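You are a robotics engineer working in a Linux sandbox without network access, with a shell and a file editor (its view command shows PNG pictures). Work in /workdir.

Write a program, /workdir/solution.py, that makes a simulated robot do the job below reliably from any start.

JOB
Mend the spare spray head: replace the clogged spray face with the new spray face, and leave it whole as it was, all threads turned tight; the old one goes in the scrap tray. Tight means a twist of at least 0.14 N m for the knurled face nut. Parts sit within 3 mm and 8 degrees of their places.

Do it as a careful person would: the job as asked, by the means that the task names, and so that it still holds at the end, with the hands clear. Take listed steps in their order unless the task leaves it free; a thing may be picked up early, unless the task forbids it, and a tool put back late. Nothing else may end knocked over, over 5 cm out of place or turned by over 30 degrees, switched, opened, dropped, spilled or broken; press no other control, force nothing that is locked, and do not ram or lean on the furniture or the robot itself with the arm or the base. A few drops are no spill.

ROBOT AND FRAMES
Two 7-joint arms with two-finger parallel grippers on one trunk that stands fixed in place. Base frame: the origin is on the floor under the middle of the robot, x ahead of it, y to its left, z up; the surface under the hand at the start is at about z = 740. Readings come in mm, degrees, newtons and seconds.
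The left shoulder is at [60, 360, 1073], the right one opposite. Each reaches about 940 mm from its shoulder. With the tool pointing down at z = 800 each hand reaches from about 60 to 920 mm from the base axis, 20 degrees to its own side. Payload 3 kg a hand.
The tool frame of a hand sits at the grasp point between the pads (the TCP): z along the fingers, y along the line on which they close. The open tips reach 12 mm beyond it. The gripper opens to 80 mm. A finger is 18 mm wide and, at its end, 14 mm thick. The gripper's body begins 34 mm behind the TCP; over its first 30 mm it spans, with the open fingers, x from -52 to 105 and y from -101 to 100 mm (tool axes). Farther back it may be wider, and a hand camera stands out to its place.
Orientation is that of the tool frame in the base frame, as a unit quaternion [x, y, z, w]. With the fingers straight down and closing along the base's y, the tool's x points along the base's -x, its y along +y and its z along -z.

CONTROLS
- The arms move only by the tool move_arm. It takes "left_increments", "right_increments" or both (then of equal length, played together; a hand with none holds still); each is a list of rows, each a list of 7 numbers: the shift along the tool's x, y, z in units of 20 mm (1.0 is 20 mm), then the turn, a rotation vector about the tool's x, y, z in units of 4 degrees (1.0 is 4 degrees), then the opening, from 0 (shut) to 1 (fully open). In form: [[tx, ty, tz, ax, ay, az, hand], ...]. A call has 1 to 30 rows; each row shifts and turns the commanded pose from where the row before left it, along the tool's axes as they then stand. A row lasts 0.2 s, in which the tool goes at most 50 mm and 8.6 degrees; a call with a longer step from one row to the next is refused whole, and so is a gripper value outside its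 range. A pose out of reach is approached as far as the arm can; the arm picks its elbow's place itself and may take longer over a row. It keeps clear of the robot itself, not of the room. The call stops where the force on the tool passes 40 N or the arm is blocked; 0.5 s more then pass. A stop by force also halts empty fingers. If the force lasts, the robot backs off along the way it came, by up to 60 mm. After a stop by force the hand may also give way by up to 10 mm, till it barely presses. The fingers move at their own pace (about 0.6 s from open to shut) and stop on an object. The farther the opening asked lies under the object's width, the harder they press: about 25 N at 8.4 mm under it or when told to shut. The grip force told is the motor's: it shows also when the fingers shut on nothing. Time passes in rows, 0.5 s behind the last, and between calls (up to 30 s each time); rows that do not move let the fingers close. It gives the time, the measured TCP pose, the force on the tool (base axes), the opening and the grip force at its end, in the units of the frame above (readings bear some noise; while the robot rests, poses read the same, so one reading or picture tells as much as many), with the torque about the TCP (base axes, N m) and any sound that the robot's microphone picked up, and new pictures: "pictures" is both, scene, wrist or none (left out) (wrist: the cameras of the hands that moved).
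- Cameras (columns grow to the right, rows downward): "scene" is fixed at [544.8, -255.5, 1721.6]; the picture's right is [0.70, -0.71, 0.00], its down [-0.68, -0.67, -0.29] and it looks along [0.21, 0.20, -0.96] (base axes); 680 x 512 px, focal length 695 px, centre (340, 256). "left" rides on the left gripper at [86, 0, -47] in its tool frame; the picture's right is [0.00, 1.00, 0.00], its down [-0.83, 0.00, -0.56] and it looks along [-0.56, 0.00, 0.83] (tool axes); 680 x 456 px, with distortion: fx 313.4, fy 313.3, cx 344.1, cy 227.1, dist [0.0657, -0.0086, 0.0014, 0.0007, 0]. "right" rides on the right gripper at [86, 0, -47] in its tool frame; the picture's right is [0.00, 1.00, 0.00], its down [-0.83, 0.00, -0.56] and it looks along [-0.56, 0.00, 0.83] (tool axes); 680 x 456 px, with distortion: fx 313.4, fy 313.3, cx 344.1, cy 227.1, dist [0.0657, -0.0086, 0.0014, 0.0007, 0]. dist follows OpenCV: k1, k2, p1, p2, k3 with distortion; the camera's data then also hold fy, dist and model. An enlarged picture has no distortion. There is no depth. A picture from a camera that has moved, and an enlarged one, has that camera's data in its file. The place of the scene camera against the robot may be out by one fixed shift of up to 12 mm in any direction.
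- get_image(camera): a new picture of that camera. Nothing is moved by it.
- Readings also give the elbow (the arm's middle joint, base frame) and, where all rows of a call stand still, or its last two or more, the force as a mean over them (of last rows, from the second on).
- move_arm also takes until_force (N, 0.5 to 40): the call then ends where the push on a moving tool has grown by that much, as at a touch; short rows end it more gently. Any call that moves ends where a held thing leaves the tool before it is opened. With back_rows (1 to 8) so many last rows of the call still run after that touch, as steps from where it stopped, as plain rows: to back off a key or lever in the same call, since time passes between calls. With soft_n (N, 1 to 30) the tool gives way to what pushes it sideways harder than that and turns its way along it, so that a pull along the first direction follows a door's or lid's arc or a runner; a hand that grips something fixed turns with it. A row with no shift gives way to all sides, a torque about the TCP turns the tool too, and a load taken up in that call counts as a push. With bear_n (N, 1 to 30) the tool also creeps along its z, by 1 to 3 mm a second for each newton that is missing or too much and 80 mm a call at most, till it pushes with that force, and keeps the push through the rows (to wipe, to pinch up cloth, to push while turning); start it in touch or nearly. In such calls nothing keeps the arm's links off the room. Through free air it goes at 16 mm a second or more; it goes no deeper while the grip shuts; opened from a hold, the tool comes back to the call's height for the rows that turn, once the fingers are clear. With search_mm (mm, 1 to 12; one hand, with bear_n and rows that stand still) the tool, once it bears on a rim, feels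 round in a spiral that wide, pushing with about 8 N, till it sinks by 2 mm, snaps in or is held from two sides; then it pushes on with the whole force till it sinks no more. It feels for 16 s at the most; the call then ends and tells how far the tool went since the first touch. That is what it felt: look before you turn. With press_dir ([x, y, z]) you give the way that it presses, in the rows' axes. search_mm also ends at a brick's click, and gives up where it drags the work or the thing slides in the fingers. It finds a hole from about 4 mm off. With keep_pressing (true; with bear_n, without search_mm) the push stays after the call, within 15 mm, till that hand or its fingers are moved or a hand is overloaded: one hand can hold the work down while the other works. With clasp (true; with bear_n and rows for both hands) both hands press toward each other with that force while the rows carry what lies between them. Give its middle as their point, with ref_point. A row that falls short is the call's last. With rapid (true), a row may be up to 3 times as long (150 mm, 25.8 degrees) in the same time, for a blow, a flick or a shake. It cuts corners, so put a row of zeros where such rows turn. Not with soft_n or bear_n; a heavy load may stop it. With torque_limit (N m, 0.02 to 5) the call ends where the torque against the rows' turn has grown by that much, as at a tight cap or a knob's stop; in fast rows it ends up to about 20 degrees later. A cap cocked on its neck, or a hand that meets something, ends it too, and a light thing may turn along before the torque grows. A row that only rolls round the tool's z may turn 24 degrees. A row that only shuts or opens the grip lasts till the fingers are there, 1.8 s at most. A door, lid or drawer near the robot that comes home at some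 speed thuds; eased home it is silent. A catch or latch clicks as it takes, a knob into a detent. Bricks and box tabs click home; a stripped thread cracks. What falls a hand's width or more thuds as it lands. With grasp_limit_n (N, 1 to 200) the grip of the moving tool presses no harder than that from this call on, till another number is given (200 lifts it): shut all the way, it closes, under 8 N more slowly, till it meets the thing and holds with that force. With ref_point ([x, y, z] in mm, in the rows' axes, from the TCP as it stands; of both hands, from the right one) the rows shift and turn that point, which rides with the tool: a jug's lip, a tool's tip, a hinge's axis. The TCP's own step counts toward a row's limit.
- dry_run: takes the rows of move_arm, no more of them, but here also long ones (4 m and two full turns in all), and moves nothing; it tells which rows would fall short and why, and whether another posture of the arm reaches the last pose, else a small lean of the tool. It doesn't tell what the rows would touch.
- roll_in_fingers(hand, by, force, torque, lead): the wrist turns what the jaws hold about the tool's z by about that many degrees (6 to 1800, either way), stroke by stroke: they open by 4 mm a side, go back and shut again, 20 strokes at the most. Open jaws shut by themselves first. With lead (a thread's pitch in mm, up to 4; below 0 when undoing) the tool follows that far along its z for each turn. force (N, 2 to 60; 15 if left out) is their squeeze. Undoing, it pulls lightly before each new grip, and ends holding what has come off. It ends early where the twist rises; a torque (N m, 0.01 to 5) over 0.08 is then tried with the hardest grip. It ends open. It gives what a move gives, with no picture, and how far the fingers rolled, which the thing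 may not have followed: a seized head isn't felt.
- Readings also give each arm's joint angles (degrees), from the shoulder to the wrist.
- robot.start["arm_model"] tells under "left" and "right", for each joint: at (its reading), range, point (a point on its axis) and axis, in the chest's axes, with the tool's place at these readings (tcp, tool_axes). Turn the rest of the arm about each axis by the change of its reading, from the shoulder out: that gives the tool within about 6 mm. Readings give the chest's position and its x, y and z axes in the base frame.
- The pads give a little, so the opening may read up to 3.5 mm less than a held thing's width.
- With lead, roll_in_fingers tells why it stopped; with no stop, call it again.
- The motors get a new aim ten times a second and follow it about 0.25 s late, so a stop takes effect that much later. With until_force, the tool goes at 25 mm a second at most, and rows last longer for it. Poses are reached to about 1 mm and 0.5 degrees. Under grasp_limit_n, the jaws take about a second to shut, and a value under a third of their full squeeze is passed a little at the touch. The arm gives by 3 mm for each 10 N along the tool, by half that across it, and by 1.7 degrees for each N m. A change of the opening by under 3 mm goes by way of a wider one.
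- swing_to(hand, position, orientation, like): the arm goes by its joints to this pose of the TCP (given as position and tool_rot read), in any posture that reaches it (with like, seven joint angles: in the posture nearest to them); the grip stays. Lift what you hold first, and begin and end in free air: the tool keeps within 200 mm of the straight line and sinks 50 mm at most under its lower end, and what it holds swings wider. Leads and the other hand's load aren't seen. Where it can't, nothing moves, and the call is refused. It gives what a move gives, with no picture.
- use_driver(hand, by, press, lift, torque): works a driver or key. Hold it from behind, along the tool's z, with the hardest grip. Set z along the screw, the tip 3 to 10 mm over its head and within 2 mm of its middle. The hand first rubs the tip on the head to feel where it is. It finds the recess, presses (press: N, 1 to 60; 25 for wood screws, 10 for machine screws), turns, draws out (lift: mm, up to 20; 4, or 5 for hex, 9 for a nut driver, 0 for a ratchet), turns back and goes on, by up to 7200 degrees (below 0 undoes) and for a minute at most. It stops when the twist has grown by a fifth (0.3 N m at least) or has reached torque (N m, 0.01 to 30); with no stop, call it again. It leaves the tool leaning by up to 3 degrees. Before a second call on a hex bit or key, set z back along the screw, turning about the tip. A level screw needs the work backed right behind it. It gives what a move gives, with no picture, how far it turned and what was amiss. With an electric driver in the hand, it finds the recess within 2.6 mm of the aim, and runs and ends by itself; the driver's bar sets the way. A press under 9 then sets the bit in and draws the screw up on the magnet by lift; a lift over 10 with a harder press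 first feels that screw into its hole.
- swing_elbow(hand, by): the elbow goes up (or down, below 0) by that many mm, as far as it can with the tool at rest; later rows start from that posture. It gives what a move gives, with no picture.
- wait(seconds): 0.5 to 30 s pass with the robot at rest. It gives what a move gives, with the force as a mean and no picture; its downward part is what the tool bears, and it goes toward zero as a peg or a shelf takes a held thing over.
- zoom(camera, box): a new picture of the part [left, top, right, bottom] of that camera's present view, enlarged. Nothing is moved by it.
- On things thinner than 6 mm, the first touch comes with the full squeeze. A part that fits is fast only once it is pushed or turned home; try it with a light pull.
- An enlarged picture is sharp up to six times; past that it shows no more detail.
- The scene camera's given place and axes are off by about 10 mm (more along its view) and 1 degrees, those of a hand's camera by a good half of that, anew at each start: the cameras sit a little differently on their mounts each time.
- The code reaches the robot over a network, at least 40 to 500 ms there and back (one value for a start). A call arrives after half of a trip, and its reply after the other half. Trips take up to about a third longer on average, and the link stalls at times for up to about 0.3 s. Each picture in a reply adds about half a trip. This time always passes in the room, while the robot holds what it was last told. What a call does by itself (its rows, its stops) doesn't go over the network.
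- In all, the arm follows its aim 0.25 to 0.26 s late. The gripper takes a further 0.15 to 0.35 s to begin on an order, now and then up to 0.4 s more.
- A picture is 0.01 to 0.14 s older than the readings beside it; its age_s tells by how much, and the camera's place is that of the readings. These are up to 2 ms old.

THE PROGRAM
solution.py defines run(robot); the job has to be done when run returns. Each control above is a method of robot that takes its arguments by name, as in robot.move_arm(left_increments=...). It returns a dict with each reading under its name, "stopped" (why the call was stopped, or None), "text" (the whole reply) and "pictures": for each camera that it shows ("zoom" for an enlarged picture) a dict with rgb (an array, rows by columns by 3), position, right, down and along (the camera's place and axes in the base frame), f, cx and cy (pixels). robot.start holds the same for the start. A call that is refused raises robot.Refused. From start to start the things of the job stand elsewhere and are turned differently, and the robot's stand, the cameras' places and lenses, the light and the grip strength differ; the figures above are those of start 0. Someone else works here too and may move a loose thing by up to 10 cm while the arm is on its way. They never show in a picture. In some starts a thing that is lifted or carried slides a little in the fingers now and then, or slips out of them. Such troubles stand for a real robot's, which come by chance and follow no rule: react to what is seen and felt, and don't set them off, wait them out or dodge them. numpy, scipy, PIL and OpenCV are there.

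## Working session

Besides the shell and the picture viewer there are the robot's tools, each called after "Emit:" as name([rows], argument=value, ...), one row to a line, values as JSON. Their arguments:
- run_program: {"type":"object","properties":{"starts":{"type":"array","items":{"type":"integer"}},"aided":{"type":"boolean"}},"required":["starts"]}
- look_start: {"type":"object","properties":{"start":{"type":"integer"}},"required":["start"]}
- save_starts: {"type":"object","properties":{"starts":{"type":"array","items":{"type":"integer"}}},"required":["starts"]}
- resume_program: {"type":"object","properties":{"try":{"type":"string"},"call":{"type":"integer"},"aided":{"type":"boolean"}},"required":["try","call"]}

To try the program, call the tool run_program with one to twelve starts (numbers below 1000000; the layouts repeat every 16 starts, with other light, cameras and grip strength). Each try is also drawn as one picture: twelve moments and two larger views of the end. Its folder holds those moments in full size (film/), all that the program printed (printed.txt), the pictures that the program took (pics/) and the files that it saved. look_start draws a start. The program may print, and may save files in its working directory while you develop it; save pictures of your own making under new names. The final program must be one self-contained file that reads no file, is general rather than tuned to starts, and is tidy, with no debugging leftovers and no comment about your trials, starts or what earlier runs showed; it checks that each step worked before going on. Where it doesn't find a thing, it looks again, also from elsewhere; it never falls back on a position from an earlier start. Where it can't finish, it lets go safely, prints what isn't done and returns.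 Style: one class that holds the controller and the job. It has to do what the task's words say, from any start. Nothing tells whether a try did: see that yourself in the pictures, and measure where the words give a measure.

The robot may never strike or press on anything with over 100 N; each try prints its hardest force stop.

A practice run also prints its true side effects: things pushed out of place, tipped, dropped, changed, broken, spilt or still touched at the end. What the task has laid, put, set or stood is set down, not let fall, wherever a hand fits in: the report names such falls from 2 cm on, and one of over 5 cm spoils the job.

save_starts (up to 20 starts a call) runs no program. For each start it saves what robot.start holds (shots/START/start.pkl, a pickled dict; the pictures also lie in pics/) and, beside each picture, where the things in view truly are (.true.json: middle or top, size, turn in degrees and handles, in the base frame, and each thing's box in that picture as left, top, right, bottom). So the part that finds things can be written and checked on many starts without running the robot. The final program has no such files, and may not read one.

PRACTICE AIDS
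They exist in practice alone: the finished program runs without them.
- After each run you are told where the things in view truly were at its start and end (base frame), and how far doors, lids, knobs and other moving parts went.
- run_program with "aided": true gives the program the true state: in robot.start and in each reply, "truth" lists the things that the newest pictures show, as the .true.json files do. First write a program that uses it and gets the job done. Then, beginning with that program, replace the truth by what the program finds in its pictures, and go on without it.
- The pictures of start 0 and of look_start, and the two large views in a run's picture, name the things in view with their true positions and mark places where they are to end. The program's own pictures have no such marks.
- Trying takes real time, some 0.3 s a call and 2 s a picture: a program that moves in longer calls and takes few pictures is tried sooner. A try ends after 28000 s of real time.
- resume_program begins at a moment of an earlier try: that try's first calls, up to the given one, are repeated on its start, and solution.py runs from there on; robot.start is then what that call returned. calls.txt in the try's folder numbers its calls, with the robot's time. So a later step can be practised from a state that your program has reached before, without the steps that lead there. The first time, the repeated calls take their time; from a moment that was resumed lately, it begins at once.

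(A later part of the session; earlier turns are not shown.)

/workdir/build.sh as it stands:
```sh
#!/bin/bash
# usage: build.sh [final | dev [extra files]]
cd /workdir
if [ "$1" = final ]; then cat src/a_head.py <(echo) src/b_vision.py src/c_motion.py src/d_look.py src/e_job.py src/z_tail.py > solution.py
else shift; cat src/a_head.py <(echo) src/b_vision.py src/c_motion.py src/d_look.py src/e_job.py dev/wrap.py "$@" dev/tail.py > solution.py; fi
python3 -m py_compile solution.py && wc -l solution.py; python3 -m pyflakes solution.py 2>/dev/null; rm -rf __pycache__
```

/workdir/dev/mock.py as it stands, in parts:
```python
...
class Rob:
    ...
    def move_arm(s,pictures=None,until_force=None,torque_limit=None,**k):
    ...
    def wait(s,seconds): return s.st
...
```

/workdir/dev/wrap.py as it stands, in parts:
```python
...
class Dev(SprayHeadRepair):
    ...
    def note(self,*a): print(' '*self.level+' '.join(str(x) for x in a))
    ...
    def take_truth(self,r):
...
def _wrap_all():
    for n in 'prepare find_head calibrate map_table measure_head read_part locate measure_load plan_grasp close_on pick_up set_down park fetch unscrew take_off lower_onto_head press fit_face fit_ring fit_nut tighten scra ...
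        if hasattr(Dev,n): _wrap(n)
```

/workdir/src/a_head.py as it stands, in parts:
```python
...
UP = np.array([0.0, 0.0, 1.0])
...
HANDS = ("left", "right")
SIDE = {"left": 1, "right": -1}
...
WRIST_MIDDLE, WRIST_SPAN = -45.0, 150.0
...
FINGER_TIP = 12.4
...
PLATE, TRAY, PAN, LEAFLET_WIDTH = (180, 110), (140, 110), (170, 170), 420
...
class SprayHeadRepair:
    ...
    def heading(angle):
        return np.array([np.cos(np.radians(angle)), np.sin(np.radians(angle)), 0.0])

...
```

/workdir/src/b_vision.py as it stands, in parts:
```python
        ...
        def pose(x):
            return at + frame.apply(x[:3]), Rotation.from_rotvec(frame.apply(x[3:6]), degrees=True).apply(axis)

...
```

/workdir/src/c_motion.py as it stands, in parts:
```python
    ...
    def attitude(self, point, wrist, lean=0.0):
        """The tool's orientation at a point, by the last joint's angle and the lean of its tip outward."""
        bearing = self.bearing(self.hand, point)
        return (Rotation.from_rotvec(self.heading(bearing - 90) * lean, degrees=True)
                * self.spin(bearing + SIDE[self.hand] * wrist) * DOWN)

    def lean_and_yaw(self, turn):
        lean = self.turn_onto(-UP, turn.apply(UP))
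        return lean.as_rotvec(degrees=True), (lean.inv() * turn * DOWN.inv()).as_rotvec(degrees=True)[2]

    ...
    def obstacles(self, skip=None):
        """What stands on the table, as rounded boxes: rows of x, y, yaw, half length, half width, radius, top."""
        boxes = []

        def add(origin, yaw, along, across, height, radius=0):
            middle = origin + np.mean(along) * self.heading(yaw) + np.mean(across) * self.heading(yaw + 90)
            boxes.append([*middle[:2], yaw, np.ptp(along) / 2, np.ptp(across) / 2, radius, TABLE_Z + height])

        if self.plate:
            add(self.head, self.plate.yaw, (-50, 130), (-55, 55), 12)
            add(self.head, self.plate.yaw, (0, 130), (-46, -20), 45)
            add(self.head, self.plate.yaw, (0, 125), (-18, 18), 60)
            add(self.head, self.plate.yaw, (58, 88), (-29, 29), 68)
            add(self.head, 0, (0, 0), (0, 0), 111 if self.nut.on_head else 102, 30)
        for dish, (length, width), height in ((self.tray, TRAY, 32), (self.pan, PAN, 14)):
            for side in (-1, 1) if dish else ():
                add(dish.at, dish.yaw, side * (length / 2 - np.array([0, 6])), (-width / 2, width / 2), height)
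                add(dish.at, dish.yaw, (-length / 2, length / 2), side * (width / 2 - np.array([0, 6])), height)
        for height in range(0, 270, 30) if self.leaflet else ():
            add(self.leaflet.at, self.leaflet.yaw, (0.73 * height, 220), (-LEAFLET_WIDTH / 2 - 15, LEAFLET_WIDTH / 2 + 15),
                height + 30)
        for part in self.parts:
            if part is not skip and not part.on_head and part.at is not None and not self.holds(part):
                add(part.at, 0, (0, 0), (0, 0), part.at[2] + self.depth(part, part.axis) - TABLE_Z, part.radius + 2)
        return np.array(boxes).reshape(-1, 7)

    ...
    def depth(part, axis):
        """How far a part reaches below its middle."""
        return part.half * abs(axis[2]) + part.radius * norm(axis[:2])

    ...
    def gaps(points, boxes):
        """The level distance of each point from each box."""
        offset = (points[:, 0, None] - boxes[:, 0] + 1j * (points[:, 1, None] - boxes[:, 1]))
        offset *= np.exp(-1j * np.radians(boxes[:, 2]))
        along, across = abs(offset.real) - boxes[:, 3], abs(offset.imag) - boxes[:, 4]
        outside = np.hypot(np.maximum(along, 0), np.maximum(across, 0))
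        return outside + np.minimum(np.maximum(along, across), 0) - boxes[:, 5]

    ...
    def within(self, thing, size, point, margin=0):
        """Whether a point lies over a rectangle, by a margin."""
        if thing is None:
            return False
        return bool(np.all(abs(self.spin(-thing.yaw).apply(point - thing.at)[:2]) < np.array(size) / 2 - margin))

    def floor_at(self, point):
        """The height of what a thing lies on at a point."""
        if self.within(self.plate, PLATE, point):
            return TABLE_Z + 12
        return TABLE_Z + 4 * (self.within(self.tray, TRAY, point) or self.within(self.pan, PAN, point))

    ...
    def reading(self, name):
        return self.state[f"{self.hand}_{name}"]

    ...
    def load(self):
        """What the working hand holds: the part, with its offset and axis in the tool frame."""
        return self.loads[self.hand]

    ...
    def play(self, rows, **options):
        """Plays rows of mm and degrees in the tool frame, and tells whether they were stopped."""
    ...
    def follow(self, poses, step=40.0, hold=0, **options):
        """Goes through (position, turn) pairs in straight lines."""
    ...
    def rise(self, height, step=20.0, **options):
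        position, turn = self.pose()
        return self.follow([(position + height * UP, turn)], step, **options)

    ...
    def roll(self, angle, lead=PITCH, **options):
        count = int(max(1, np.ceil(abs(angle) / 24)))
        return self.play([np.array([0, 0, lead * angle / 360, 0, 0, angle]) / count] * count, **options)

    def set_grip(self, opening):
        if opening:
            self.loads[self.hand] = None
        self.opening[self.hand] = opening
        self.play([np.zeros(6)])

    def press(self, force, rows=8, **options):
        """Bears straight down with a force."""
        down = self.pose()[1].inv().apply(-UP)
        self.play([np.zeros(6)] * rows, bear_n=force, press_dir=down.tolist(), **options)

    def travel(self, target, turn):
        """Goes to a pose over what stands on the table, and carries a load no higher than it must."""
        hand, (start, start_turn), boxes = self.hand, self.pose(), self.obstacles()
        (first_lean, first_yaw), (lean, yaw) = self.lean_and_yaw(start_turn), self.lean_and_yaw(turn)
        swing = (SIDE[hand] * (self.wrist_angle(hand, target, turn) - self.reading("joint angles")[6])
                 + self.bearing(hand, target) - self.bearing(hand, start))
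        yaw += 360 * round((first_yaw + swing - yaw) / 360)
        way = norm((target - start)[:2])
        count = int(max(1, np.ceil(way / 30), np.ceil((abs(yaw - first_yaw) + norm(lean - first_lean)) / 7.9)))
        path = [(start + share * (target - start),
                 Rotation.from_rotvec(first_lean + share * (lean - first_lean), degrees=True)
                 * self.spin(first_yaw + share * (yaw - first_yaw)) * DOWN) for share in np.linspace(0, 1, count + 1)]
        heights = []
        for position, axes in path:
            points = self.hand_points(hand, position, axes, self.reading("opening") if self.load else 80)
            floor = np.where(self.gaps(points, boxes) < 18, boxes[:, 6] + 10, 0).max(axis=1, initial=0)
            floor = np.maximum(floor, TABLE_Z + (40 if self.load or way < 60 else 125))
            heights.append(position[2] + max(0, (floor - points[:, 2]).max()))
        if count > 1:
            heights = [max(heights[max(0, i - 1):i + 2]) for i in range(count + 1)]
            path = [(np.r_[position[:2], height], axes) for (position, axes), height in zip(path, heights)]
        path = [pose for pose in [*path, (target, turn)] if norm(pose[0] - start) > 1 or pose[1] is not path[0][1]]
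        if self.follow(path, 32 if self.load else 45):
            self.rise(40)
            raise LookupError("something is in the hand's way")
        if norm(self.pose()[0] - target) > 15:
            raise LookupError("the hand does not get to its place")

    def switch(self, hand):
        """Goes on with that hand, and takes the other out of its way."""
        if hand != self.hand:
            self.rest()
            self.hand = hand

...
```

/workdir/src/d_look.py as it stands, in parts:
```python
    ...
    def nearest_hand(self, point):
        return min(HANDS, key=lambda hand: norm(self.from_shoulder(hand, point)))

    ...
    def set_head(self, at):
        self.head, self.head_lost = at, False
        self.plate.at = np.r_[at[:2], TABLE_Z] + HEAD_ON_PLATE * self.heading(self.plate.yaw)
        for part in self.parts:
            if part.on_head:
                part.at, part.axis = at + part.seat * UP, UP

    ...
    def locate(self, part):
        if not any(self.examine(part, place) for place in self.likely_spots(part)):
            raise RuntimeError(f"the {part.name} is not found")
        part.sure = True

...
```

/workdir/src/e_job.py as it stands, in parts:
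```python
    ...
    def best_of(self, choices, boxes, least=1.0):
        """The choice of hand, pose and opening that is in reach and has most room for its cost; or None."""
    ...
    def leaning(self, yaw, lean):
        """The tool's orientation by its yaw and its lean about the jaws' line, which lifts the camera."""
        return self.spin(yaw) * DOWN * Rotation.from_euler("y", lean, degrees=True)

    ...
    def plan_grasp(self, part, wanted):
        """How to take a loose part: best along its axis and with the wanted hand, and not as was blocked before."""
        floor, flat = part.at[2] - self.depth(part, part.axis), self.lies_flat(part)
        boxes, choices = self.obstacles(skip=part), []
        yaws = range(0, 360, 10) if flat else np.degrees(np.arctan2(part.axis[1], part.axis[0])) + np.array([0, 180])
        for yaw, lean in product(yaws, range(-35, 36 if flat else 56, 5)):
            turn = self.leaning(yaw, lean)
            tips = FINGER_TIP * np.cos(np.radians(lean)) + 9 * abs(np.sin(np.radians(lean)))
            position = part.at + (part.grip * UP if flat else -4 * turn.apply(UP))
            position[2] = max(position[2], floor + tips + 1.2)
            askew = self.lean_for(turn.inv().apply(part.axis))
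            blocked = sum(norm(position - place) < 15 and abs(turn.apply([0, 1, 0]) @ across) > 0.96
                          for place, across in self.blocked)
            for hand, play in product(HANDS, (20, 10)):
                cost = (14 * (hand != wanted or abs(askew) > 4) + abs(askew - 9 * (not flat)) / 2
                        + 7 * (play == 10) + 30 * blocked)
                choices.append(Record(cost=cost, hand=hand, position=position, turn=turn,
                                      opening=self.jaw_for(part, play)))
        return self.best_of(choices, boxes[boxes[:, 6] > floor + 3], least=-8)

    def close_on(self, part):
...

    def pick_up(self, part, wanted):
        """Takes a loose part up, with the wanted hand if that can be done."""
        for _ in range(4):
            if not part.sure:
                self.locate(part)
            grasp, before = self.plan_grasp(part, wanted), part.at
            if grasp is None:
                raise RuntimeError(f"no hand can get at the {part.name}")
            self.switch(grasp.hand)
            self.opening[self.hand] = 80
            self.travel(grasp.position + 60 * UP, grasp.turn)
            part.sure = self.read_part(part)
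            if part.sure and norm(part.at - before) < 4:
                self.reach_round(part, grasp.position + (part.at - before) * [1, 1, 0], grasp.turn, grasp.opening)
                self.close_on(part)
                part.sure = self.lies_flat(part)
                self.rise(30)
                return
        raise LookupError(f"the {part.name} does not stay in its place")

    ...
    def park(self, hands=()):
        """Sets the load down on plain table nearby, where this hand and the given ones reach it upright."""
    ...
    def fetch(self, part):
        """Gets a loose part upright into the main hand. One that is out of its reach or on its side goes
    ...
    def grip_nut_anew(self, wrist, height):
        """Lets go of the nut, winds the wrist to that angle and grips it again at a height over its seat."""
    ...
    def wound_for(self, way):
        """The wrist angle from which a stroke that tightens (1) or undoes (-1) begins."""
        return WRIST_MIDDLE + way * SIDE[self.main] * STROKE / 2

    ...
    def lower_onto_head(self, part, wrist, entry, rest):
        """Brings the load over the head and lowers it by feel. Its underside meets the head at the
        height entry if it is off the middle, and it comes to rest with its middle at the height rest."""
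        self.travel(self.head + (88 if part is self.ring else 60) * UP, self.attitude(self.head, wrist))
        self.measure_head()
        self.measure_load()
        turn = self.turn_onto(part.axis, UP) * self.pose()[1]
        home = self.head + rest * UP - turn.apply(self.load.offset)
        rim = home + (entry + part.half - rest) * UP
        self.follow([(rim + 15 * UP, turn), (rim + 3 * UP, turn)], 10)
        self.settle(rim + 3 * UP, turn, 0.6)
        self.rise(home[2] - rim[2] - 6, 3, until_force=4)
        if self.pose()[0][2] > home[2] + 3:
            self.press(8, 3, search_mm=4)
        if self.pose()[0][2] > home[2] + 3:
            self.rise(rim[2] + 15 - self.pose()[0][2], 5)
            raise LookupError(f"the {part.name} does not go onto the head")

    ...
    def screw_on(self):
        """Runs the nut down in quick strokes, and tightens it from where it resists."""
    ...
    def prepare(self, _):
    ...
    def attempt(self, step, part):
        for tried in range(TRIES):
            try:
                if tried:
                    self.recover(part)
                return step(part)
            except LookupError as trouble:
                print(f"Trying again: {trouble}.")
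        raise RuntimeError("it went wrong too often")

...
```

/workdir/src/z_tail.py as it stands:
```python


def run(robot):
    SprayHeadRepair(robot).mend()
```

```bash
cd /workdir; cat > solution.py <<'E'
import numpy as np
def run(robot):
    s=robot.start
    h='left' if s['left_opening']<40 else 'right'
    def tz(n=8):
        return np.mean([robot.wait(seconds=0.5)[h+'_torque'][2] for _ in range(n)])
    def yaw(r): return [t['yaw'] for t in r.get('truth',[]) if 'nut' in t['name']]
    out=[]
    for i in range(26):
        r=robot.move_arm(**{h+'_increments':[[0,0,0,0,0,-1/4,0]]},pictures='none',grasp_limit_n=34)
        out.append(f"{i}:{tz():.3f}{yaw(r)}")
    print(' '.join(out))
E
```

```text
(no output)
```

Emit:
resume_program(try="016_start30", call=33, aided=true)

```text
start 30: the program ran to its end; ended at 393 s after 234 calls; force stops 0; side effects: sh nut is still touched; picture: runs/017_start30/film.png
truly, at the start (base frame, mm): spare spray valve middle [650.0, 7.0, 791.0], turned -109.0 degrees; new spray face middle [789.0, 256.0, 750.0], turned 108.0 degrees; bumper ring middle [663.0, 45.0, 820.0], turned -109.0 degrees; knurled face nut middle [663.0, 45.0, 840.0], turned -109.0 degrees; clogged spray face middle [663.0, 45.0, 824.0], turned -109.0 degrees; scrap top [771.0, -202.0, 744.0], turned -83.0 degrees; scrap tray middle [771.0, -202.0, 756.0], turned -83.0 degrees; spare parts pan middle [755.0, 250.0, 747.0], turned -90.0 degrees
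truly, at the end (base frame, mm): spare spray valve middle [650.0, 7.0, 791.0], turned -109.0 degrees; new spray face middle [789.0, 256.0, 750.0], turned 108.0 degrees; bumper ring middle [663.0, 45.0, 820.0], turned -109.0 degrees; knurled face nut middle [663.0, 45.0, 840.0], turned -91.0 degrees; clogged spray face middle [663.0, 45.0, 824.0], turned -109.0 degrees; scrap top [771.0, -202.0, 744.0], turned -83.0 degrees; spare parts pan middle [755.0, 250.0, 747.0], turned -90.0 degrees; scrap tray middle [771.0, -202.0, 756.0], turned -83.0 degrees; spray head leaflet middle [1021.0, 40.0, 873.0], turned -98.0 degrees
0:0.033[-109.0] 1:0.041[-109.0] 2:0.053[-109.0] 3:0.029[-110.0] 4:0.051[-110.0] 5:-0.004[-110.0] 6:-0.024[-109.0] 7:-0.033[-109.0] 8:-0.024[-108.0] 9:-0.016[-107.0] 10:-0.017[-107.0] 11:-0.013[-106.0] 12:-0.015[-105.0] 13:-0.013[-103.0] 14:-0.017[-102.0] 15:-0.024[-101.0] 16:-0.021[-101.0] 17:-0.005[-99.0] 18:-0.028[-98.0] 19:-0.028[-97.0] 20:-0.016[-96.0] 21:-0.004[-95.0] 22:-0.018[-94.0] 23:-0.016[-93.0] 24:-0.016[-92.0] 25:-0.031[-91.0]
```

Emit:
resume_program(try="016_start30", call=299, aided=true)

```text
start 30: the program ran to its end; ended at 866 s after 234 calls; force stops 5, the hardest at 40 N; side effects: sh valve is still touched; picture: runs/018_start30/film.png
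truly, at the start (base frame, mm): spare spray valve middle [650.0, 7.0, 791.0], turned -109.0 degrees; new spray face middle [789.0, 256.0, 750.0], turned 108.0 degrees; bumper ring middle [663.0, 45.0, 820.0], turned -109.0 degrees; knurled face nut middle [663.0, 45.0, 840.0], turned -109.0 degrees; clogged spray face middle [663.0, 45.0, 824.0], turned -109.0 degrees; scrap top [771.0, -202.0, 744.0], turned -83.0 degrees; scrap tray middle [771.0, -202.0, 756.0], turned -83.0 degrees; spare parts pan middle [755.0, 250.0, 747.0], turned -90.0 degrees
truly, at the end (base frame, mm): spare spray valve middle [650.0, 7.0, 791.0], turned -108.0 degrees; new spray face middle [663.0, 45.0, 824.0], turned 101.0 degrees; bumper ring middle [663.0, 45.0, 820.0], turned -86.0 degrees; knurled face nut middle [560.0, 178.0, 750.0], turned 122.0 degrees; clogged spray face middle [777.0, -204.0, 750.0], turned -148.0 degrees; scrap top [771.0, -202.0, 744.0], turned -83.0 degrees; spare parts pan middle [755.0, 250.0, 747.0], turned -90.0 degrees; scrap tray middle [771.0, -202.0, 756.0], turned -83.0 degrees; spray head leaflet middle [1021.0, 40.0, 873.0], turned -98.0 degrees
0:-0.011[122.0] 1:-0.037[122.0] 2:-0.049[122.0] 3:-0.041[122.0] 4:-0.031[122.0] 5:-0.022[122.0] 6:-0.021[122.0] 7:-0.025[122.0] 8:-0.022[122.0] 9:-0.022[122.0] 10:-0.019[122.0] 11:-0.010[122.0] 12:-0.014[122.0] 13:-0.010[122.0] 14:-0.004[122.0] 15:-0.025[122.0] 16:0.004[122.0] 17:-0.031[122.0] 18:-0.018[122.0] 19:-0.019[122.0] 20:-0.014[122.0] 21:-0.014[122.0] 22:-0.004[122.0] 23:0.010[122.0] 24:0.010[122.0] 25:0.009[122.0]
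```

```bash
cd /workdir; ls runs | tr '\n' ' '; grep -l "PROBE\| torque \[" runs/*/printed.txt; for f in $(grep -l "PROBE" runs/*/printed.txt | head -1); do sed -n '/PROBE/,$p' $f | grep -v "close_on" | awk '{ if ($1=="PROBE"||$1=="RIF") print substr($0,1,300); else print $2,$3,$6,$8,$9,$10,($0~/stopped/?"STOP":""),$NF}' | tr '\n' ';' | cut -c1-4000; done
```

```text
002_start2 003_start6 004_start6 005_start6 006_start1 007_start1 008_start6 009_start1 009_start6 010_start0 010_start1 010_start12 010_start5 011_start2 012_start2 013_start12 013_start6 014_start12 014_start8 015_start16 015_start18 015_start19 015_start20 015_start21 015_start23 015_start25 015_start26 015_start27 015_start29 015_start30 015_start31 016_start17 016_start18 016_start22 016_start24 016_start25 016_start28 016_start30 016_start35 016_start37 016_start44 016_start48 016_start51 017_start30 018_start30 runs/008_start6/printed.txt
runs/009_start1/printed.txt
runs/009_start6/printed.txt
PROBE -1 0.08;t13 n12 e-0.1,0.1,76 Tz0.16 o21.0 g25.4 STOP 840]y-88t0;t15 n1 e-0.1,0.1,76 Tz0.03 o30.4 g0.0  791]y-86t0;t16 n1 e-0.1,0.1,76 Tz0.05 o21.2 g24.8  791]y-86t0;PROBE -1 0.12;t17 n12 e-0.2,-0.0,77 Tz0.13 o21.2 g24.8 STOP 840]y-88t0;t18 n1 e0.0,0.0,77 Tz-0.01 o30.1 g0.1  791]y-86t0;t19 n1 e0.0,0.0,77 Tz-0.06 o21.2 g24.8  791]y-86t0;PROBE -1 0.16;t20 n12 e0.0,0.0,79 Tz0.12 o21.2 g24.8 STOP 840]y-86t0;t22 n1 e0.0,0.0,79 Tz-0.01 o30.0 g0.0  791]y-86t0;t23 n1 e-0.0,0.2,79 Tz-0.05 o20.9 g25.1  791]y-86t0;PROBE -1 0.2;t26 n12 e-0.1,0.1,115 Tz0.02 o20.9 g24.7  841]y-51t0;t27 n2 e-0.0,0.1,145 Tz0.03 o20.9 g25.4  841]y-21t0;t29 n1 e-0.0,0.1,145 Tz-0.01 o30.0 g0.0  791]y-86t0;t30 n1 e-0.0,0.1,145 Tz-0.01 o21.1 g25.3  791]y-86t0;t33 n20 e-0.1,0.1,91 Tz-0.06 o21.1 g25.2 STOP 840]y-75t0;t34 n1 e-0.1,0.1,91 Tz-0.01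 o29.9 g0.0  791]y-86t0;t35 n1 e-0.1,0.1,91 Tz0.0 o21.2 g25.1  791]y-86t0;PROBE 1 0.12;t36 n12 e-0.0,0.2,86 Tz-0.08 o21.2 g24.8 STOP 840]y-80t0;t38 n1 e0.0,0.0,86 Tz-0.01 o29.9 g0.1  791]y-86t0;t39 n1 e0.0,0.0,86 Tz-0.01 o21.5 g25.4  791]y-86t0;PROBE 1 0.16;t40 n12 e-0.0,0.2,82 Tz-0.03 o21.5 g24.9 STOP 840]y-84t0;t42 n1 e-0.0,0.2,82 Tz0.01 o30.1 g0.1  791]y-86t0;t43 n1 e-0.0,0.2,82 Tz-0.04 o20.9 g24.6  791]y-86t0;PROBE 1 0.2;t44 n12 e-0.0,0.2,78 Tz-0.16 o20.9 g25.4 STOP 840]y-88t0;t46 n1 e-0.0,0.2,78 Tz0.0 o30.0 g0.0  791]y-86t0;t47 n1 e0.1,0.1,78 Tz0.0 o21.1 g25.2  791]y-86t0;PROBE 1 0.25;t48 n12 e-0.0,0.2,74 Tz-0.1 o21.2 g25.4 STOP 840]y-92t0;t49 n1 e0.0,0.0,75 Tz0.04 o30.1 g0.0  791]y-86t0;t51 n1 e0.0,0.0,75 Tz-0.06 o21.2 g25.1  791]y-86t0;PROBE 1 0.3;t52 n12 e0.0,0.0,72 Tz0.14 o21.2 g24.4 STOP 840]y-94t0;t53 n1 e0.0,0.0,72 Tz-0.02 o30.1 g0.1  791]y-86t0;t54 n1 e0.0,0.0,72 Tz-0.01 o21.1 g25.1  791]y-86t0;PROBE 1 0.4;t58 n12 e-0.0,-0.1,36 Tz0.19 o21.6 g25.1  840]y-95t0;t59 n1 e-0.0,-0.1,35 Tz-0.01 o36.3 g0.1  791]y-86t0;t60 n2 e-0.1,0.1,75 Tz0.0 o36.3 g0.0  791]y-86t0;t61 n1 e-0.1,0.1,75 Tz-0.1 o21.3 g25.2  791]y-86t0;PROBE -1 0.08;t62 n12 e-0.1,0.1,75 Tz0.01 o21.3 g24.4 STOP 840]y-95t0;t64 n1 e-0.1,0.1,75 Tz-0.01 o30.0 g0.0  791]y-86t0;t65 n1 e-0.0,0.2,75 Tz0.08 o21.1 g24.4  791]y-86t0;PROBE -1 0.12;t66 n12 e0.1,0.1,75 Tz-0.03 o21.1 g25.0 STOP 840]y-95t0;t68 n1 e-0.0,0.2,75 Tz-0.02 o30.3 g0.1  791]y-86t0;t69 n1 e-0.0,0.2,75 Tz-0.01 o21.4 g24.8  791]y-86t0;PROBE -1 0.16;t70 n12 e-0.0,0.2,76 Tz-0.04 o21.4 g24.9 STOP 840]y-94t0;t71 n1 e-0.0,0.2,76 Tz-0.01 o30.7 g0.1  791]y-86t0;t72 n1 e0.1,0.3,76 Tz0.05 o21.3 g25.2  791]y-86t0;PROBE -1 0.2;t74 n12 e-0.0,0.2,77 Tz-0.05 o21.3 g25.5 STOP 840]y-94t0;t75 n1 e-0.0,0.2,77 Tz0.01 o30.2 g0.0  791]y-86t0;t76 n1 e-0.0,0.2,77 Tz-0.03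 o21.3 g25.3  791]y-86t0;PROBE -1 0.25;t77 n12 e-0.0,0.2,79 Tz0.02 o21.6 g24.8 STOP 840]y-94t0;t78 n1 e-0.0,0.2,79 Tz-0.02 o30.4 g0.0  791]y-86t0;t80 n1 e-0.0,0.2,79 Tz-0.07 o21.2 g25.3  791]y-86t0;PROBE -1 0.3;t84 n12 e-0.0,0.3,114 Tz-0.05 o21.3 g25.0  840]y-81t0;t85 n2 e0.1,0.1,144 Tz-0.06 o21.3 g24.9  841]y-51t0;t86 n1 e0.2,0.2,144 Tz0.03 o30.3 g0.2  791]y-86t0;RIF ['time: 107.5', 'fingers rolled: 200.0', 'strokes: 4'] knurled f[610, -49, 840]y-91t0;t109 n1 e0.1,-0.1,-62 Tz0.0 o21.6 g25.1  791]y-86t0;PROBE -1 0.08;t110 n12 e0.1,-0.1,-61 Tz0.12 o21.6 g24.7 STOP 840]y-91t0;t111 n1 e-0.0,-0.2,-61 Tz0.03 o29.4 g0.0  791]y-86t0;t113 n1 e0.1,-0.1,-61 Tz0.03 o21.5 g25.7  791]y-86t0;PROBE -1 0.12;t114 n12 e0.1,-0.1,-60 Tz0.14 o21.5 g24.9 STOP 840]y-91t0;t115 n1 e-0.0,-0.2,-61 Tz-0.01 o29.4 g0.0  791]y-86t0;t116 n1 e-0.0,-0.2,-61 Tz0.02 o21.5 g25.4  791]y-86t0;PROBE -1 0.16;t118 n12 e0.0,-0.3,-56 Tz0.22 o21.5 g24.7 STOP 840]y-91t0;t119 n1 e0.0,-0.3,-56 Tz-0.01 o30.6 g0.1  791]y-86t0;t120 n1 e0.0,-0.3,-56 Tz0.0 o21.8 g24.9  791]y-86t0;PROBE -1 0.2;t122 n12 e-0.0,-0.3,-45 Tz0.15 o21.1 g24.9 STOP 840]y-90t0;t124 n1 e-0.0,-0.3,-45 Tz0.0 o30.4 g0.2  791]y-86t0;t125 n1 e-0.0,-0.3,-45 Tz-0.02 o21.0 g25.0  791]y-86t0;PROBE -1 0.25;t128 n12 e0.0,-0.2,-9 Tz0.01 o21.0 g24.9  841]y-54t0;
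```

```bash
cd /workdir; for f in $(grep -l " torque \[" runs/*/printed.txt); do echo $f; grep " torque \[" $f | cut -c1-110; done
```

```text
runs/008_start6/printed.txt
  torque [0.05, 0.03] spare spr[653, 12, 791]y-92t0 knurled f[654, 52, 840]y-92t0 ['left_mean force', 'right_m
  torque [0.02, 0.08] spare spr[653, 12, 791]y-92t0 knurled f[654, 52, 840]y-97t0 ['left_mean force', 'right_m
  torque [0.1, 0.01] spare spr[653, 12, 791]y-92t0 knurled f[654, 52, 840]y-101t0 ['left_mean force', 'right_m
  torque [0.16, 0.12] spare spr[653, 12, 791]y-92t0 knurled f[654, 52, 840]y-104t0 ['left_mean force', 'right_
  torque [0.08, 0.04] spare spr[653, 12, 791]y-92t0 knurled f[654, 52, 840]y-105t0 ['left_mean force', 'right_
  torque [-0.06, 0.04] spare spr[653, 12, 791]y-92t0 knurled f[654, 52, 840]y-105t0 ['left_mean force', 'right
  torque [0.09, 0.04] spare spr[653, 12, 791]y-92t0 knurled f[654, 52, 840]y-106t0 ['left_mean force', 'right_
  torque [-0.09, -0.03] spare spr[653, 12, 791]y-92t0 knurled f[654, 52, 840]y-106t0 ['left_mean force', 'righ
  torque [0.02, -0.11] spare spr[653, 12, 791]y-92t0 knurled f[654, 52, 840]y-106t0 ['left_mean force', 'right
  torque [-0.02, 0.02] spare spr[653, 12, 791]y-92t0 knurled f[654, 52, 840]y-106t0 ['left_mean force', 'right
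  torque [0.22, 0.21] spare spr[653, 12, 791]y-92t0 knurled f[654, 52, 840]y-107t0 ['left_mean force', 'right_
  torque [0.21, -0.04] spare spr[653, 12, 791]y-92t0 knurled f[654, 52, 840]y-107t0 ['left_mean force', 'right
  torque [-0.07, 0.01] spare spr[653, 12, 791]y-92t0 knurled f[654, 52, 840]y-107t0 ['left_mean force', 'right
  torque [-0.06, -0.13] spare spr[653, 12, 791]y-92t0 knurled f[654, 52, 840]y-107t0 ['left_mean force', 'righ
  torque [0.03, 0.01] spare spr[653, 12, 791]y-92t0 knurled f[654, 52, 840]y-107t0 ['left_mean force', 'right_
  torque [0.17, 0.14] spare spr[653, 12, 791]y-92t0 knurled f[654, 52, 840]y-107t0 ['left_mean force', 'right_
```

```bash
cd /workdir; for s in 18 51; do sed -n '/> unscrew/,/< close_on/p' runs/016_start$s/printed.txt | grep " t[0-9]* n" | head -6 | tail -2 | cut -c1-110; done; grep -n " 7[0-9]\.[0-9] s\| 8[0-9]\.[0-9] s\| 6[0-9]\.[0-9] s" runs/016_start18/calls.txt | tr '\n' ';'; echo;  grep -n " 7[0-9]\.[0-9] s\| 8[0-9]\.[0-9] s\| 6[0-9]\.[0-9] s" runs/016_start51/calls.txt | tr '\n' ';'
cat > solution.py <<'E'
import numpy as np
def run(robot):
    s=robot.start
    h='left' if s['left_opening']<40 else 'right'
    def tz(n=8):
        return np.mean([robot.wait(seconds=0.5)[h+'_torque'][2] for _ in range(n)])
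    def yaw(r): return [int(t['yaw']) for t in r.get('truth',[]) if 'nut' in t['name'] or 'valve' in t['name']]
    print(s[h+'_grasp_force'],yaw(s))
    for way,n in ((1,24),(-1,40)):
        out=[]
        for i in range(n):
            r=robot.move_arm(**{h+'_increments':[[0,0,0,0,0,way/4,0]]},pictures='none',grasp_limit_n=200)
            out.append(f"{i}:{tz():.3f}{yaw(r)[-1:]}")
        print(r[h+'_grasp_force'],yaw(r),' '.join(out))
E
```

```text
  . t74 n1 l 735.3,69.1,849.1 e0.3,-0.0,171 F0.6,-0.3,-0.2 Tz-0.01 o42.0 g0.2 j32,77,-31,58,-150 el1204  
   . t75 n1 l 735.2,68.7,849.2 e0.3,-0.0,171 F0.2,-0.3,-0.1 Tz-0.01 o21.3 g36.9 j32,77,-31,58,-150 el1204  
  . t80 n1 l 720.8,55.8,849.1 e0.5,0.1,170 F-0.4,0.0,0.0 Tz-0.02 o41.9 g0.1 j33,80,-32,57,-149 el1208  
   . t82 n1 l 720.6,55.9,849.0 e0.5,0.1,170 F0.0,-0.1,0.3 Tz0.07 o21.3 g22.2 j33,80,-32,57,-149 el1208  
25:25 60.0 s zoom;26:26 62.7 s move_arm;27:27 63.0 s zoom;28:28 68.8 s move_arm;29:29 69.1 s zoom;30:30 70.8 s move_arm;31:31 72.6 s move_arm;32:32 73.6 s move_arm;33:33 75.0 s move_arm;34:34 77.8 s move_arm;35:35 79.2 s move_arm;36:36 82.2 s move_arm;37:37 83.3 s move_arm;38:38 84.7 s move_arm;39:39 87.5 s move_arm;40:40 89.0 s move_arm;
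22:22 60.2 s move_arm;23:23 60.7 s zoom;24:24 64.1 s move_arm;25:25 64.6 s zoom;26:26 67.5 s move_arm;27:27 68.0 s zoom;28:28 74.3 s move_arm;29:29 74.8 s zoom;30:30 76.9 s move_arm;31:31 78.9 s move_arm;32:32 80.1 s move_arm;33:33 82.2 s move_arm;34:34 85.4 s move_arm;35:35 86.9 s move_arm;
```

Emit:
resume_program(try="016_start18", call=33, aided=true)

```text
start 18: the program ran to its end; ended at 804 s after 576 calls; force stops 0; side effects: sh nut is still touched; picture: runs/019_start18/film.png
truly, at the start (base frame, mm): spare spray valve middle [712.0, 36.0, 791.0], turned -125.0 degrees; new spray face middle [695.0, 229.0, 746.0], turned -14.0 degrees; bumper ring middle [735.0, 69.0, 820.0], turned -125.0 degrees; knurled face nut middle [735.0, 69.0, 840.0], turned -125.0 degrees; clogged spray face middle [735.0, 69.0, 824.0], turned -125.0 degrees; scrap top [800.0, -240.0, 744.0], turned -112.0 degrees; spare parts pan middle [805.0, 250.0, 747.0], turned -90.0 degrees; scrap tray middle [800.0, -240.0, 756.0], turned -112.0 degrees
truly, at the end (base frame, mm): spare spray valve middle [712.0, 36.0, 791.0], turned -125.0 degrees; new spray face middle [695.0, 229.0, 746.0], turned -14.0 degrees; bumper ring middle [735.0, 69.0, 820.0], turned -125.0 degrees; knurled face nut middle [735.0, 69.0, 841.0], turned -97.0 degrees; clogged spray face middle [735.0, 69.0, 824.0], turned -125.0 degrees; scrap top [800.0, -240.0, 744.0], turned -112.0 degrees; spare parts pan middle [805.0, 250.0, 747.0], turned -90.0 degrees; spray head leaflet middle [1051.0, 113.0, 873.0], turned -84.0 degrees; scrap tray middle [800.0, -240.0, 756.0], turned -112.0 degrees
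37.1 [-125, -125]
36.6 [-125, -132] 0:0.000[-125] 1:0.005[-125] 2:0.004[-125] 3:-0.006[-125] 4:-0.010[-125] 5:-0.025[-125] 6:-0.016[-125] 7:-0.022[-125] 8:-0.018[-125] 9:-0.014[-125] 10:-0.016[-124] 11:0.010[-125] 12:0.012[-125] 13:0.026[-126] 14:0.071[-127] 15:0.055[-128] 16:0.056[-128] 17:0.069[-129] 18:0.054[-130] 19:0.083[-130] 20:0.069[-131] 21:0.095[-131] 22:0.101[-132] 23:0.114[-132]
36.8 [-125, -97] 0:0.036[-133] 1:0.020[-133] 2:0.004[-133] 3:-0.006[-133] 4:-0.039[-132] 5:-0.058[-132] 6:-0.046[-131] 7:-0.040[-130] 8:-0.051[-129] 9:-0.028[-128] 10:-0.018[-127] 11:-0.015[-126] 12:-0.030[-125] 13:-0.026[-123] 14:-0.033[-123] 15:-0.028[-121] 16:-0.025[-120] 17:-0.010[-119] 18:-0.029[-118] 19:-0.025[-117] 20:-0.018[-116] 21:-0.019[-115] 22:-0.029[-114] 23:0.003[-113] 24:-0.013[-112] 25:0.001[-111] 26:0.002[-110] 27:-0.005[-109] 28:0.000[-108] 29:-0.019[-107] 30:-0.026[-106] 31:-0.005[-105] 32:0.005[-104] 33:0.004[-103] 34:-0.009[-102] 35:-0.028[-101] 36:0.022[-100] 37:-0.013[-99] 38:-0.006[-98] 39:-0.005[-97]
```

Emit:
resume_program(try="016_start51", call=33, aided=true)

```text
start 51: the program ran to its end; ended at 949 s after 576 calls; force stops 0; side effects: sh nut is still touched; picture: runs/020_start51/film.png
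truly, at the start (base frame, mm): spare spray valve middle [706.0, 19.0, 791.0], turned -112.0 degrees; new spray face middle [793.0, 285.0, 750.0], turned 161.0 degrees; bumper ring middle [720.0, 56.0, 820.0], turned -112.0 degrees; knurled face nut middle [720.0, 56.0, 840.0], turned -112.0 degrees; clogged spray face middle [720.0, 56.0, 824.0], turned -112.0 degrees; scrap top [779.0, -205.0, 744.0], turned -76.0 degrees; spare parts pan middle [755.0, 250.0, 747.0], turned -90.0 degrees
truly, at the end (base frame, mm): spare spray valve middle [706.0, 19.0, 791.0], turned -112.0 degrees; new spray face middle [793.0, 285.0, 750.0], turned 161.0 degrees; bumper ring middle [720.0, 56.0, 820.0], turned -112.0 degrees; knurled face nut middle [720.0, 56.0, 840.0], turned -98.0 degrees; clogged spray face middle [720.0, 56.0, 824.0], turned -112.0 degrees; scrap top [779.0, -205.0, 744.0], turned -76.0 degrees; spare parts pan middle [755.0, 250.0, 747.0], turned -90.0 degrees; spray head leaflet middle [980.0, 169.0, 873.0], turned -92.0 degrees; scrap tray middle [779.0, -205.0, 756.0], turned -76.0 degrees
21.9 [-112, -112]
22.0 [-112, -120] 0:0.034[-112] 1:0.039[-113] 2:0.041[-114] 3:0.068[-115] 4:0.055[-115] 5:0.064[-116] 6:0.081[-117] 7:0.079[-117] 8:0.062[-118] 9:0.060[-118] 10:0.104[-118] 11:0.074[-119] 12:0.082[-119] 13:0.046[-119] 14:0.068[-119] 15:0.031[-120] 16:0.040[-120] 17:0.034[-120] 18:0.007[-120] 19:0.009[-120] 20:0.005[-120] 21:0.010[-120] 22:-0.012[-120] 23:-0.018[-120]
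22.0 [-112, -98] 0:-0.026[-120] 1:-0.035[-120] 2:-0.039[-119] 3:-0.009[-119] 4:0.003[-119] 5:0.006[-119] 6:0.009[-119] 7:0.013[-119] 8:0.005[-119] 9:0.021[-119] 10:0.019[-118] 11:0.045[-118] 12:0.056[-118] 13:0.043[-118] 14:0.049[-119] 15:0.050[-119] 16:0.036[-119] 17:0.026[-119] 18:0.011[-118] 19:-0.014[-118] 20:-0.056[-118] 21:-0.006[-117] 22:-0.053[-116] 23:-0.037[-115] 24:-0.016[-114] 25:-0.006[-113] 26:-0.039[-112] 27:-0.034[-111] 28:-0.022[-110] 29:-0.014[-109] 30:-0.015[-108] 31:-0.036[-107] 32:-0.020[-106] 33:-0.022[-105] 34:-0.028[-104] 35:-0.013[-103] 36:-0.014[-101] 37:0.001[-100] 38:-0.011[-99] 39:-0.010[-98]
```

```bash
cd /workdir; cat > dev/exp_angle.py <<'E'

_init=Dev.__init__
def _mend(self):
    self.take_truth(self.state); out=[]
    Dev.note=lambda *a:None
    T=self.truth; h=self.hand=self.main='left' if self.state['left_opening']<40 else 'right'
    self.head=np.r_[self.pose()[0][:2],830.]; self.plate=Record(yaw=T['spare spray valve']['yaw']); self.set_head(self.head)
    self.opening[h]=0; nut=self.nut; self.close_on(nut)
    def yaw():
        r=self.robot.wait(seconds=0.5); t={x['name']:x['yaw'] for x in r['truth']}
        return -((t['knurled face nut']-t['spare spray valve']+180)%360-180)
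    print('grip',self.reading('grasp_force'),'first',yaw())
    for i,back in enumerate((100,107,115,133,149,160)):
        self.grip_nut_anew(WRIST_MIDDLE+SIDE[h]*-60,0)
        rec=[]
        for lim in (0.1,0.13,0.16,0.19,0.22,0.25,0.28,0.32,0.4):
            t0=self.reading('torque')[2]
            s=self.play([np.array([0,0,0,0,0,-3.])]*10,torque_limit=lim); rec.append(f'{lim}:{t0}>{yaw():.0f}')
            if not s: break
            self.set_grip(30); self.close_on(nut)
        self.roll(-back)
        self.grip_nut_anew(self.wound_for(1),0); t=self.state['time']
        self.screw_on()
        print('undo',' '.join(rec),'| tightened to',yaw(),'in',round(self.state['time']-t),'s')
Dev.mend=_mend
def _i(self,robot):
    s=robot.start
    if 'left' not in s.get('pictures',{}) or 'right' not in s.get('pictures',{}):
        s['pictures']={h:robot.get_image(camera=h)['pictures'][h] for h in HANDS}
    _init(self,robot)
Dev.__init__=_i
E
./build.sh dev dev/exp_angle.py
```

```text
1475 solution.py
```

Emit:
resume_program(try="016_start51", call=33, aided=true)

```text
start 51: the program ran to its end; ended at 665 s after 400 calls; force stops 0; side effects: sh nut is still touched; picture: runs/021_start51/film.png
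truly, at the start (base frame, mm): spare spray valve middle [706.0, 19.0, 791.0], turned -112.0 degrees; new spray face middle [793.0, 285.0, 750.0], turned 161.0 degrees; bumper ring middle [720.0, 56.0, 820.0], turned -112.0 degrees; knurled face nut middle [720.0, 56.0, 840.0], turned -112.0 degrees; clogged spray face middle [720.0, 56.0, 824.0], turned -112.0 degrees; scrap top [779.0, -205.0, 744.0], turned -76.0 degrees; spare parts pan middle [755.0, 250.0, 747.0], turned -90.0 degrees
truly, at the end (base frame, mm): spare spray valve middle [706.0, 20.0, 791.0], turned -111.0 degrees; new spray face middle [793.0, 285.0, 750.0], turned 161.0 degrees; bumper ring middle [720.0, 57.0, 820.0], turned -111.0 degrees; knurled face nut middle [720.0, 57.0, 840.0], turned -118.0 degrees; clogged spray face middle [720.0, 57.0, 824.0], turned -111.0 degrees; scrap top [779.0, -205.0, 744.0], turned -76.0 degrees; spare parts pan middle [755.0, 250.0, 747.0], turned -90.0 degrees; spray head leaflet middle [980.0, 169.0, 873.0], turned -92.0 degrees; scrap tray middle [779.0, -205.0, 756.0], turned -76.0 degrees
grip 22.1 first -0.0
undo 0.1:0.02>-1 0.13:-0.01>-2 0.16:0.01>-32 | tightened to 4.0 in 43 s
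undo 0.1:0.0>4 0.13:-0.01>3 0.16:-0.02>1 0.19:-0.03>-29 | tightened to 7.0 in 44 s
undo 0.1:0.02>7 0.13:-0.02>5 0.16:0.03>3 0.19:0.03>1 0.22:-0.02>-28 | tightened to 8.0 in 42 s
undo 0.1:-0.05>8 0.13:0.01>8 0.16:-0.04>8 0.19:-0.05>8 0.22:0.02>8 0.25:-0.06>7 | tightened to 6.0 in 42 s
undo 0.1:-0.03>5 0.13:0.0>3 0.16:0.04>2 0.19:0.01>-27 | tightened to 11.0 in 96 s
undo 0.1:0.03>11 0.13:0.03>11 0.16:-0.05>11 0.19:-0.02>10 0.22:0.03>10 0.25:-0.02>10 0.28:0.09>10 | tightened to 7.0 in 42 s
```

Emit:
resume_program(try="016_start30", call=33, aided=true)

```text
start 30: the program ran to its end; ended at 853 s after 604 calls; force stops 0; side effects: sh nut is still touched; picture: runs/022_start30/film.png
truly, at the start (base frame, mm): spare spray valve middle [650.0, 7.0, 791.0], turned -109.0 degrees; new spray face middle [789.0, 256.0, 750.0], turned 108.0 degrees; bumper ring middle [663.0, 45.0, 820.0], turned -109.0 degrees; knurled face nut middle [663.0, 45.0, 840.0], turned -109.0 degrees; clogged spray face middle [663.0, 45.0, 824.0], turned -109.0 degrees; scrap top [771.0, -202.0, 744.0], turned -83.0 degrees; scrap tray middle [771.0, -202.0, 756.0], turned -83.0 degrees; spare parts pan middle [755.0, 250.0, 747.0], turned -90.0 degrees
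truly, at the end (base frame, mm): spare spray valve middle [650.0, 8.0, 791.0], turned -108.0 degrees; new spray face middle [789.0, 256.0, 750.0], turned 108.0 degrees; bumper ring middle [663.0, 46.0, 820.0], turned -108.0 degrees; knurled face nut middle [663.0, 46.0, 840.0], turned -112.0 degrees; clogged spray face middle [663.0, 46.0, 824.0], turned -108.0 degrees; scrap top [771.0, -202.0, 744.0], turned -83.0 degrees; spare parts pan middle [755.0, 250.0, 747.0], turned -90.0 degrees; scrap tray middle [771.0, -202.0, 756.0], turned -83.0 degrees; spray head leaflet middle [1021.0, 40.0, 873.0], turned -98.0 degrees
grip 22.9 first -0.0
undo 0.1:0.01>-0 0.13:0.02>-1 0.16:0.03>-31 | tightened to 4.0 in 38 s
undo 0.1:0.07>4 0.13:-0.02>3 0.16:-0.02>2 0.19:-0.02>-27 | tightened to 4.0 in 37 s
undo 0.1:0.06>4 0.13:-0.05>4 0.16:-0.01>3 0.19:-0.01>-0 0.22:0.04>-30 | tightened to 8.0 in 167 s
undo 0.1:0.03>8 0.13:0.0>8 0.16:-0.01>8 0.19:0.02>8 0.22:-0.05>8 | tightened to 10.0 in 206 s
undo 0.1:0.07>10 0.13:-0.03>10 0.16:-0.03>10 0.19:-0.04>10 0.22:-0.01>9 | tightened to 9.0 in 38 s
undo 0.1:0.01>9 0.13:0.01>9 0.16:0.03>9 0.19:0.03>8 0.22:-0.02>6 0.25:0.0>-23 | tightened to 4.0 in 38 s
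```

```bash
cd /workdir; python3 - <<'E'
p='src/c_motion.py'; s=open(p).read()
old=s[s.index("        for dish, (length, width), height in ((self.tray"):s.index("        for height in range(0, 270, 30)")]
new='''        for dish, (length, width), height in ((self.tray, TRAY, 32), (self.pan, PAN, 14)):
            wall = np.array([25 if skip and self.within(dish, (length, width), skip.at) else 0, -6])
            for side in (-1, 1) if dish else ():
                add(dish.at, dish.yaw, side * (length / 2 + wall), (-width / 2, width / 2), height)
                add(dish.at, dish.yaw, (-length / 2, length / 2), side * (width / 2 + wall), height)
'''
s=s.replace(old,new)
s=s.replace('''        """What stands on the table, as rounded boxes: rows of x, y, yaw, half length, half width, radius, top."""''',
'''        """What stands on the table, as rounded boxes: rows of x, y, yaw, half length, half width, radius, top.
        The walls round a skipped part count as thick, since the fingers must stay within them."""''')
open(p,'w').write(s)

p='src/e_job.py'; s=open(p).read()
s=s.replace("for hand, play in product(HANDS, (20, 10)):","for hand, play in product(HANDS, (20, 10, 6)):")
s=s.replace("+ 7 * (play == 10) + 30 * blocked)","+ 0.7 * (20 - play) + 30 * blocked)")
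s=s.replace('''    def pick_up(self, part, wanted):''','''    def slide_clear(self, part):
        """Slides a part that lies too close to something toward more room, under the shut fingertips."""
        boxes, top = self.obstacles(skip=part), part.at + (self.depth(part, part.axis) + FINGER_TIP) * UP
        shifts = 25 * np.array([self.heading(angle) for angle in range(0, 360, 15)])
        rooms = self.gaps(part.at + shifts, boxes[boxes[:, 6] > self.floor_at(part.at) + 3]).min(axis=1)
        touch = self.best_of([Record(cost=abs(lean), hand=hand, position=top, turn=self.leaning(yaw, lean), opening=0)
                              for hand, yaw, lean in product(HANDS, range(0, 360, 20), range(-30, 31, 15))], boxes)
        if touch is None:
            raise RuntimeError(f"no hand can get at the {part.name}")
        self.switch(touch.hand)
        self.travel(top + 40 * UP, touch.turn)
        self.set_grip(0)
        self.rise(-50, 3, until_force=3)
        self.follow([(self.pose()[0] + shifts[rooms.argmax()], touch.turn)], 3, **self.bearing_down(4))
        self.rise(50)
        part.sure = False

    def pick_up(self, part, wanted):''')
s=s.replace('''            if grasp is None:
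                raise RuntimeError(f"no hand can get at the {part.name}")
            self.switch(grasp.hand)''','''            if grasp is None:
                self.slide_clear(part)
                continue
            self.switch(grasp.hand)''')
s=s.replace('''            self.press(8, 3, search_mm=4)
''','''            self.press(8, 3, search_mm=4)
            self.set_head(np.r_[part.at[:2], self.head[2]])
''')
open(p,'w').write(s)

p='src/c_motion.py'; s=open(p).read()
old=s[s.index("    def press(self"):s.index("    def travel(")]
new='''    def bearing_down(self, force):
        """The options that make rows bear straight down with a force."""
        return dict(bear_n=force, press_dir=self.pose()[1].inv().apply(-UP).tolist())

    def press(self, force, rows=8, **options):
        self.play([np.zeros(6)] * rows, **self.bearing_down(force), **options)

'''
s=s.replace(old,new)
open(p,'w').write(s)
E
cat > /tmp/t.py <<'E'
exec(open('/workdir/dev/lib.py').read())
J,v,D=load('016_start51',19)
J.pan=Record(at=np.array([755,250,740.]),yaw=0); J.leaflet=Record(at=np.array([887.3,172.4,740.]),yaw=-3)
for off in ((38,35),(44,41),(46,46),(50,50),(55,55),(55,0),(55,30),(55,40)):
    J.new.at=np.array([755+off[0],250+off[1],750.]); t=time.time()
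    g=J.plan_grasp(J.new,'left')
    print(off, g and (g.room.round(1),g.opening,g.position,J.lean_and_yaw(g.turn)),round(time.time()-t,1))
E
python3 /tmp/t.py; python3 - <<'E'
import json,glob
for s in range(16):
    T={}
    for f in glob.glob(f'/workdir/shots/{s}/pics/*.true.json'):
        d=json.load(open(f)); d=d if isinstance(d,list) else d.get('things',d)
        for t in d:
            if 'centre' in t or 'middle' in t: T[t['name']]=t.get('centre',t.get('middle'))
    print(s,T.get('new spray face'),T.get('spare parts pan'))
E
```

```text
(38, 35) (np.float64(3.7), 58, array([793. , 285. , 757.6]), (array([0., 0., 0.]), np.float64(-40.00000000000002))) 1.8
(44, 41) (np.float64(0.8), 54, array([799. , 291. , 757.6]), (array([0., 0., 0.]), np.float64(-40.00000000000002))) 4.7
(46, 46) (np.float64(-4.2), 54, array([801. , 296. , 757.6]), (array([0., 0., 0.]), np.float64(-50.000000000000014))) 4.7
(50, 50) (np.float64(-5.8), 68, array([805.  , 300.  , 758.97]), (array([-7.66, -6.43,  0.  ]), np.float64(-50.000000000000014))) 4.9
(55, 55) (np.float64(-5.7), 68, array([810.  , 305.  , 758.97]), (array([-7.66, -6.43,  0.  ]), np.float64(-50.000000000000014))) 4.7
(55, 0) (np.float64(15.0), 68, array([810. , 250. , 757.6]), (array([0., 0., 0.]), np.float64(0.0))) 0.2
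(55, 30) (np.float64(4.0), 58, array([810. , 280. , 757.6]), (array([0., 0., 0.]), np.float64(0.0))) 1.7
(55, 40) (np.float64(-2.0), 54, array([810. , 290. , 757.6]), (array([0., 0., 0.]), np.float64(0.0))) 4.6
0 [833.0, -25.0, 746.0] [805.0, 150.0, 747.0]
1 [731.0, -86.0, 746.0] [705.0, 150.0, 747.0]
2 [695.0, 229.0, 746.0] None
3 [793.0, 285.0, 750.0] [755.0, 250.0, 747.0]
4 [640.0, 273.0, 746.0] [755.0, 350.0, 747.0]
5 [840.0, -19.0, 746.0] [766.0, 250.0, 747.0]
6 [776.0, 39.0, 746.0] [705.0, 250.0, 747.0]
7 [766.0, 349.0, 750.0] [755.0, 300.0, 747.0]
8 [589.0, 192.0, 746.0] [705.0, 200.0, 747.0]
9 [635.0, 110.0, 746.0] [755.0, 200.0, 747.0]
10 [654.0, 91.0, 746.0] [755.0, 300.0, 747.0]
11 [541.0, 286.0, 746.0] [655.0, 300.0, 747.0]
12 [671.0, 155.0, 746.0] [805.0, 150.0, 747.0]
13 [708.0, 144.0, 750.0] [755.0, 150.0, 747.0]
14 [789.0, 256.0, 750.0] None
15 [738.0, 139.0, 746.0] [638.0, 351.0, 747.0]
```

```bash
cd /workdir; python3 - <<'E'
p='src/e_job.py'; s=open(p).read()
s=s.replace('''            if grasp is None:
                self.slide_clear(part)''','''            if grasp is None or sum(norm(part.at - place) < 20 for place, _ in self.blocked) > 1:
                self.slide_clear(part)''')
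s=s.replace('''        self.rise(50)
        part.sure = False

    def pick_up''','''        self.rise(50)
        part.sure, self.blocked = False, []

    def pick_up''')
s=s.replace("            except LookupError as trouble:\n                print(f\"Trying again","            except (LookupError, ValueError, cv2.error) as trouble:\n                print(f\"Trying again")
open(p,'w').write(s)
p='dev/wrap.py'; s=open(p).read()
s=s.replace("examine find_tray'","examine find_tray slide_clear'")
open(p,'w').write(s)
E
cat > dev/exp_corner.py <<'E'

def _mend(self):
    self.prepare(None)
    def shove(part,goal):
        # practice only: wedge a part
        self.switch(self.nearest_hand(part.at)); self.locate(part)
        top=part.at+(part.half+FINGER_TIP)*UP; turn=self.attitude(top,0)
        self.travel(top+40*UP,turn); self.set_grip(0); self.rise(-50,3,until_force=3)
        self.follow([(np.r_[goal[:2],self.pose()[0][2]],turn)],3,**self.bearing_down(4)); self.rise(50); part.sure=False
    sign=np.sign(self.new.at-self.pan.at)
    shove(self.new,self.pan.at+56*sign)
    self.attempt(lambda p:(self.fetch(p),self.park()),self.new)
    for part in (self.nut,self.ring):
        self.attempt(self.strip,part); self.locate(part)
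        self.note('SLIDE'); self.slide_clear(part); self.attempt(lambda p:(self.fetch(p),self.park()),part)
Dev.mend=_mend
E
./build.sh dev dev/exp_corner.py
```

```text
1483 solution.py
```

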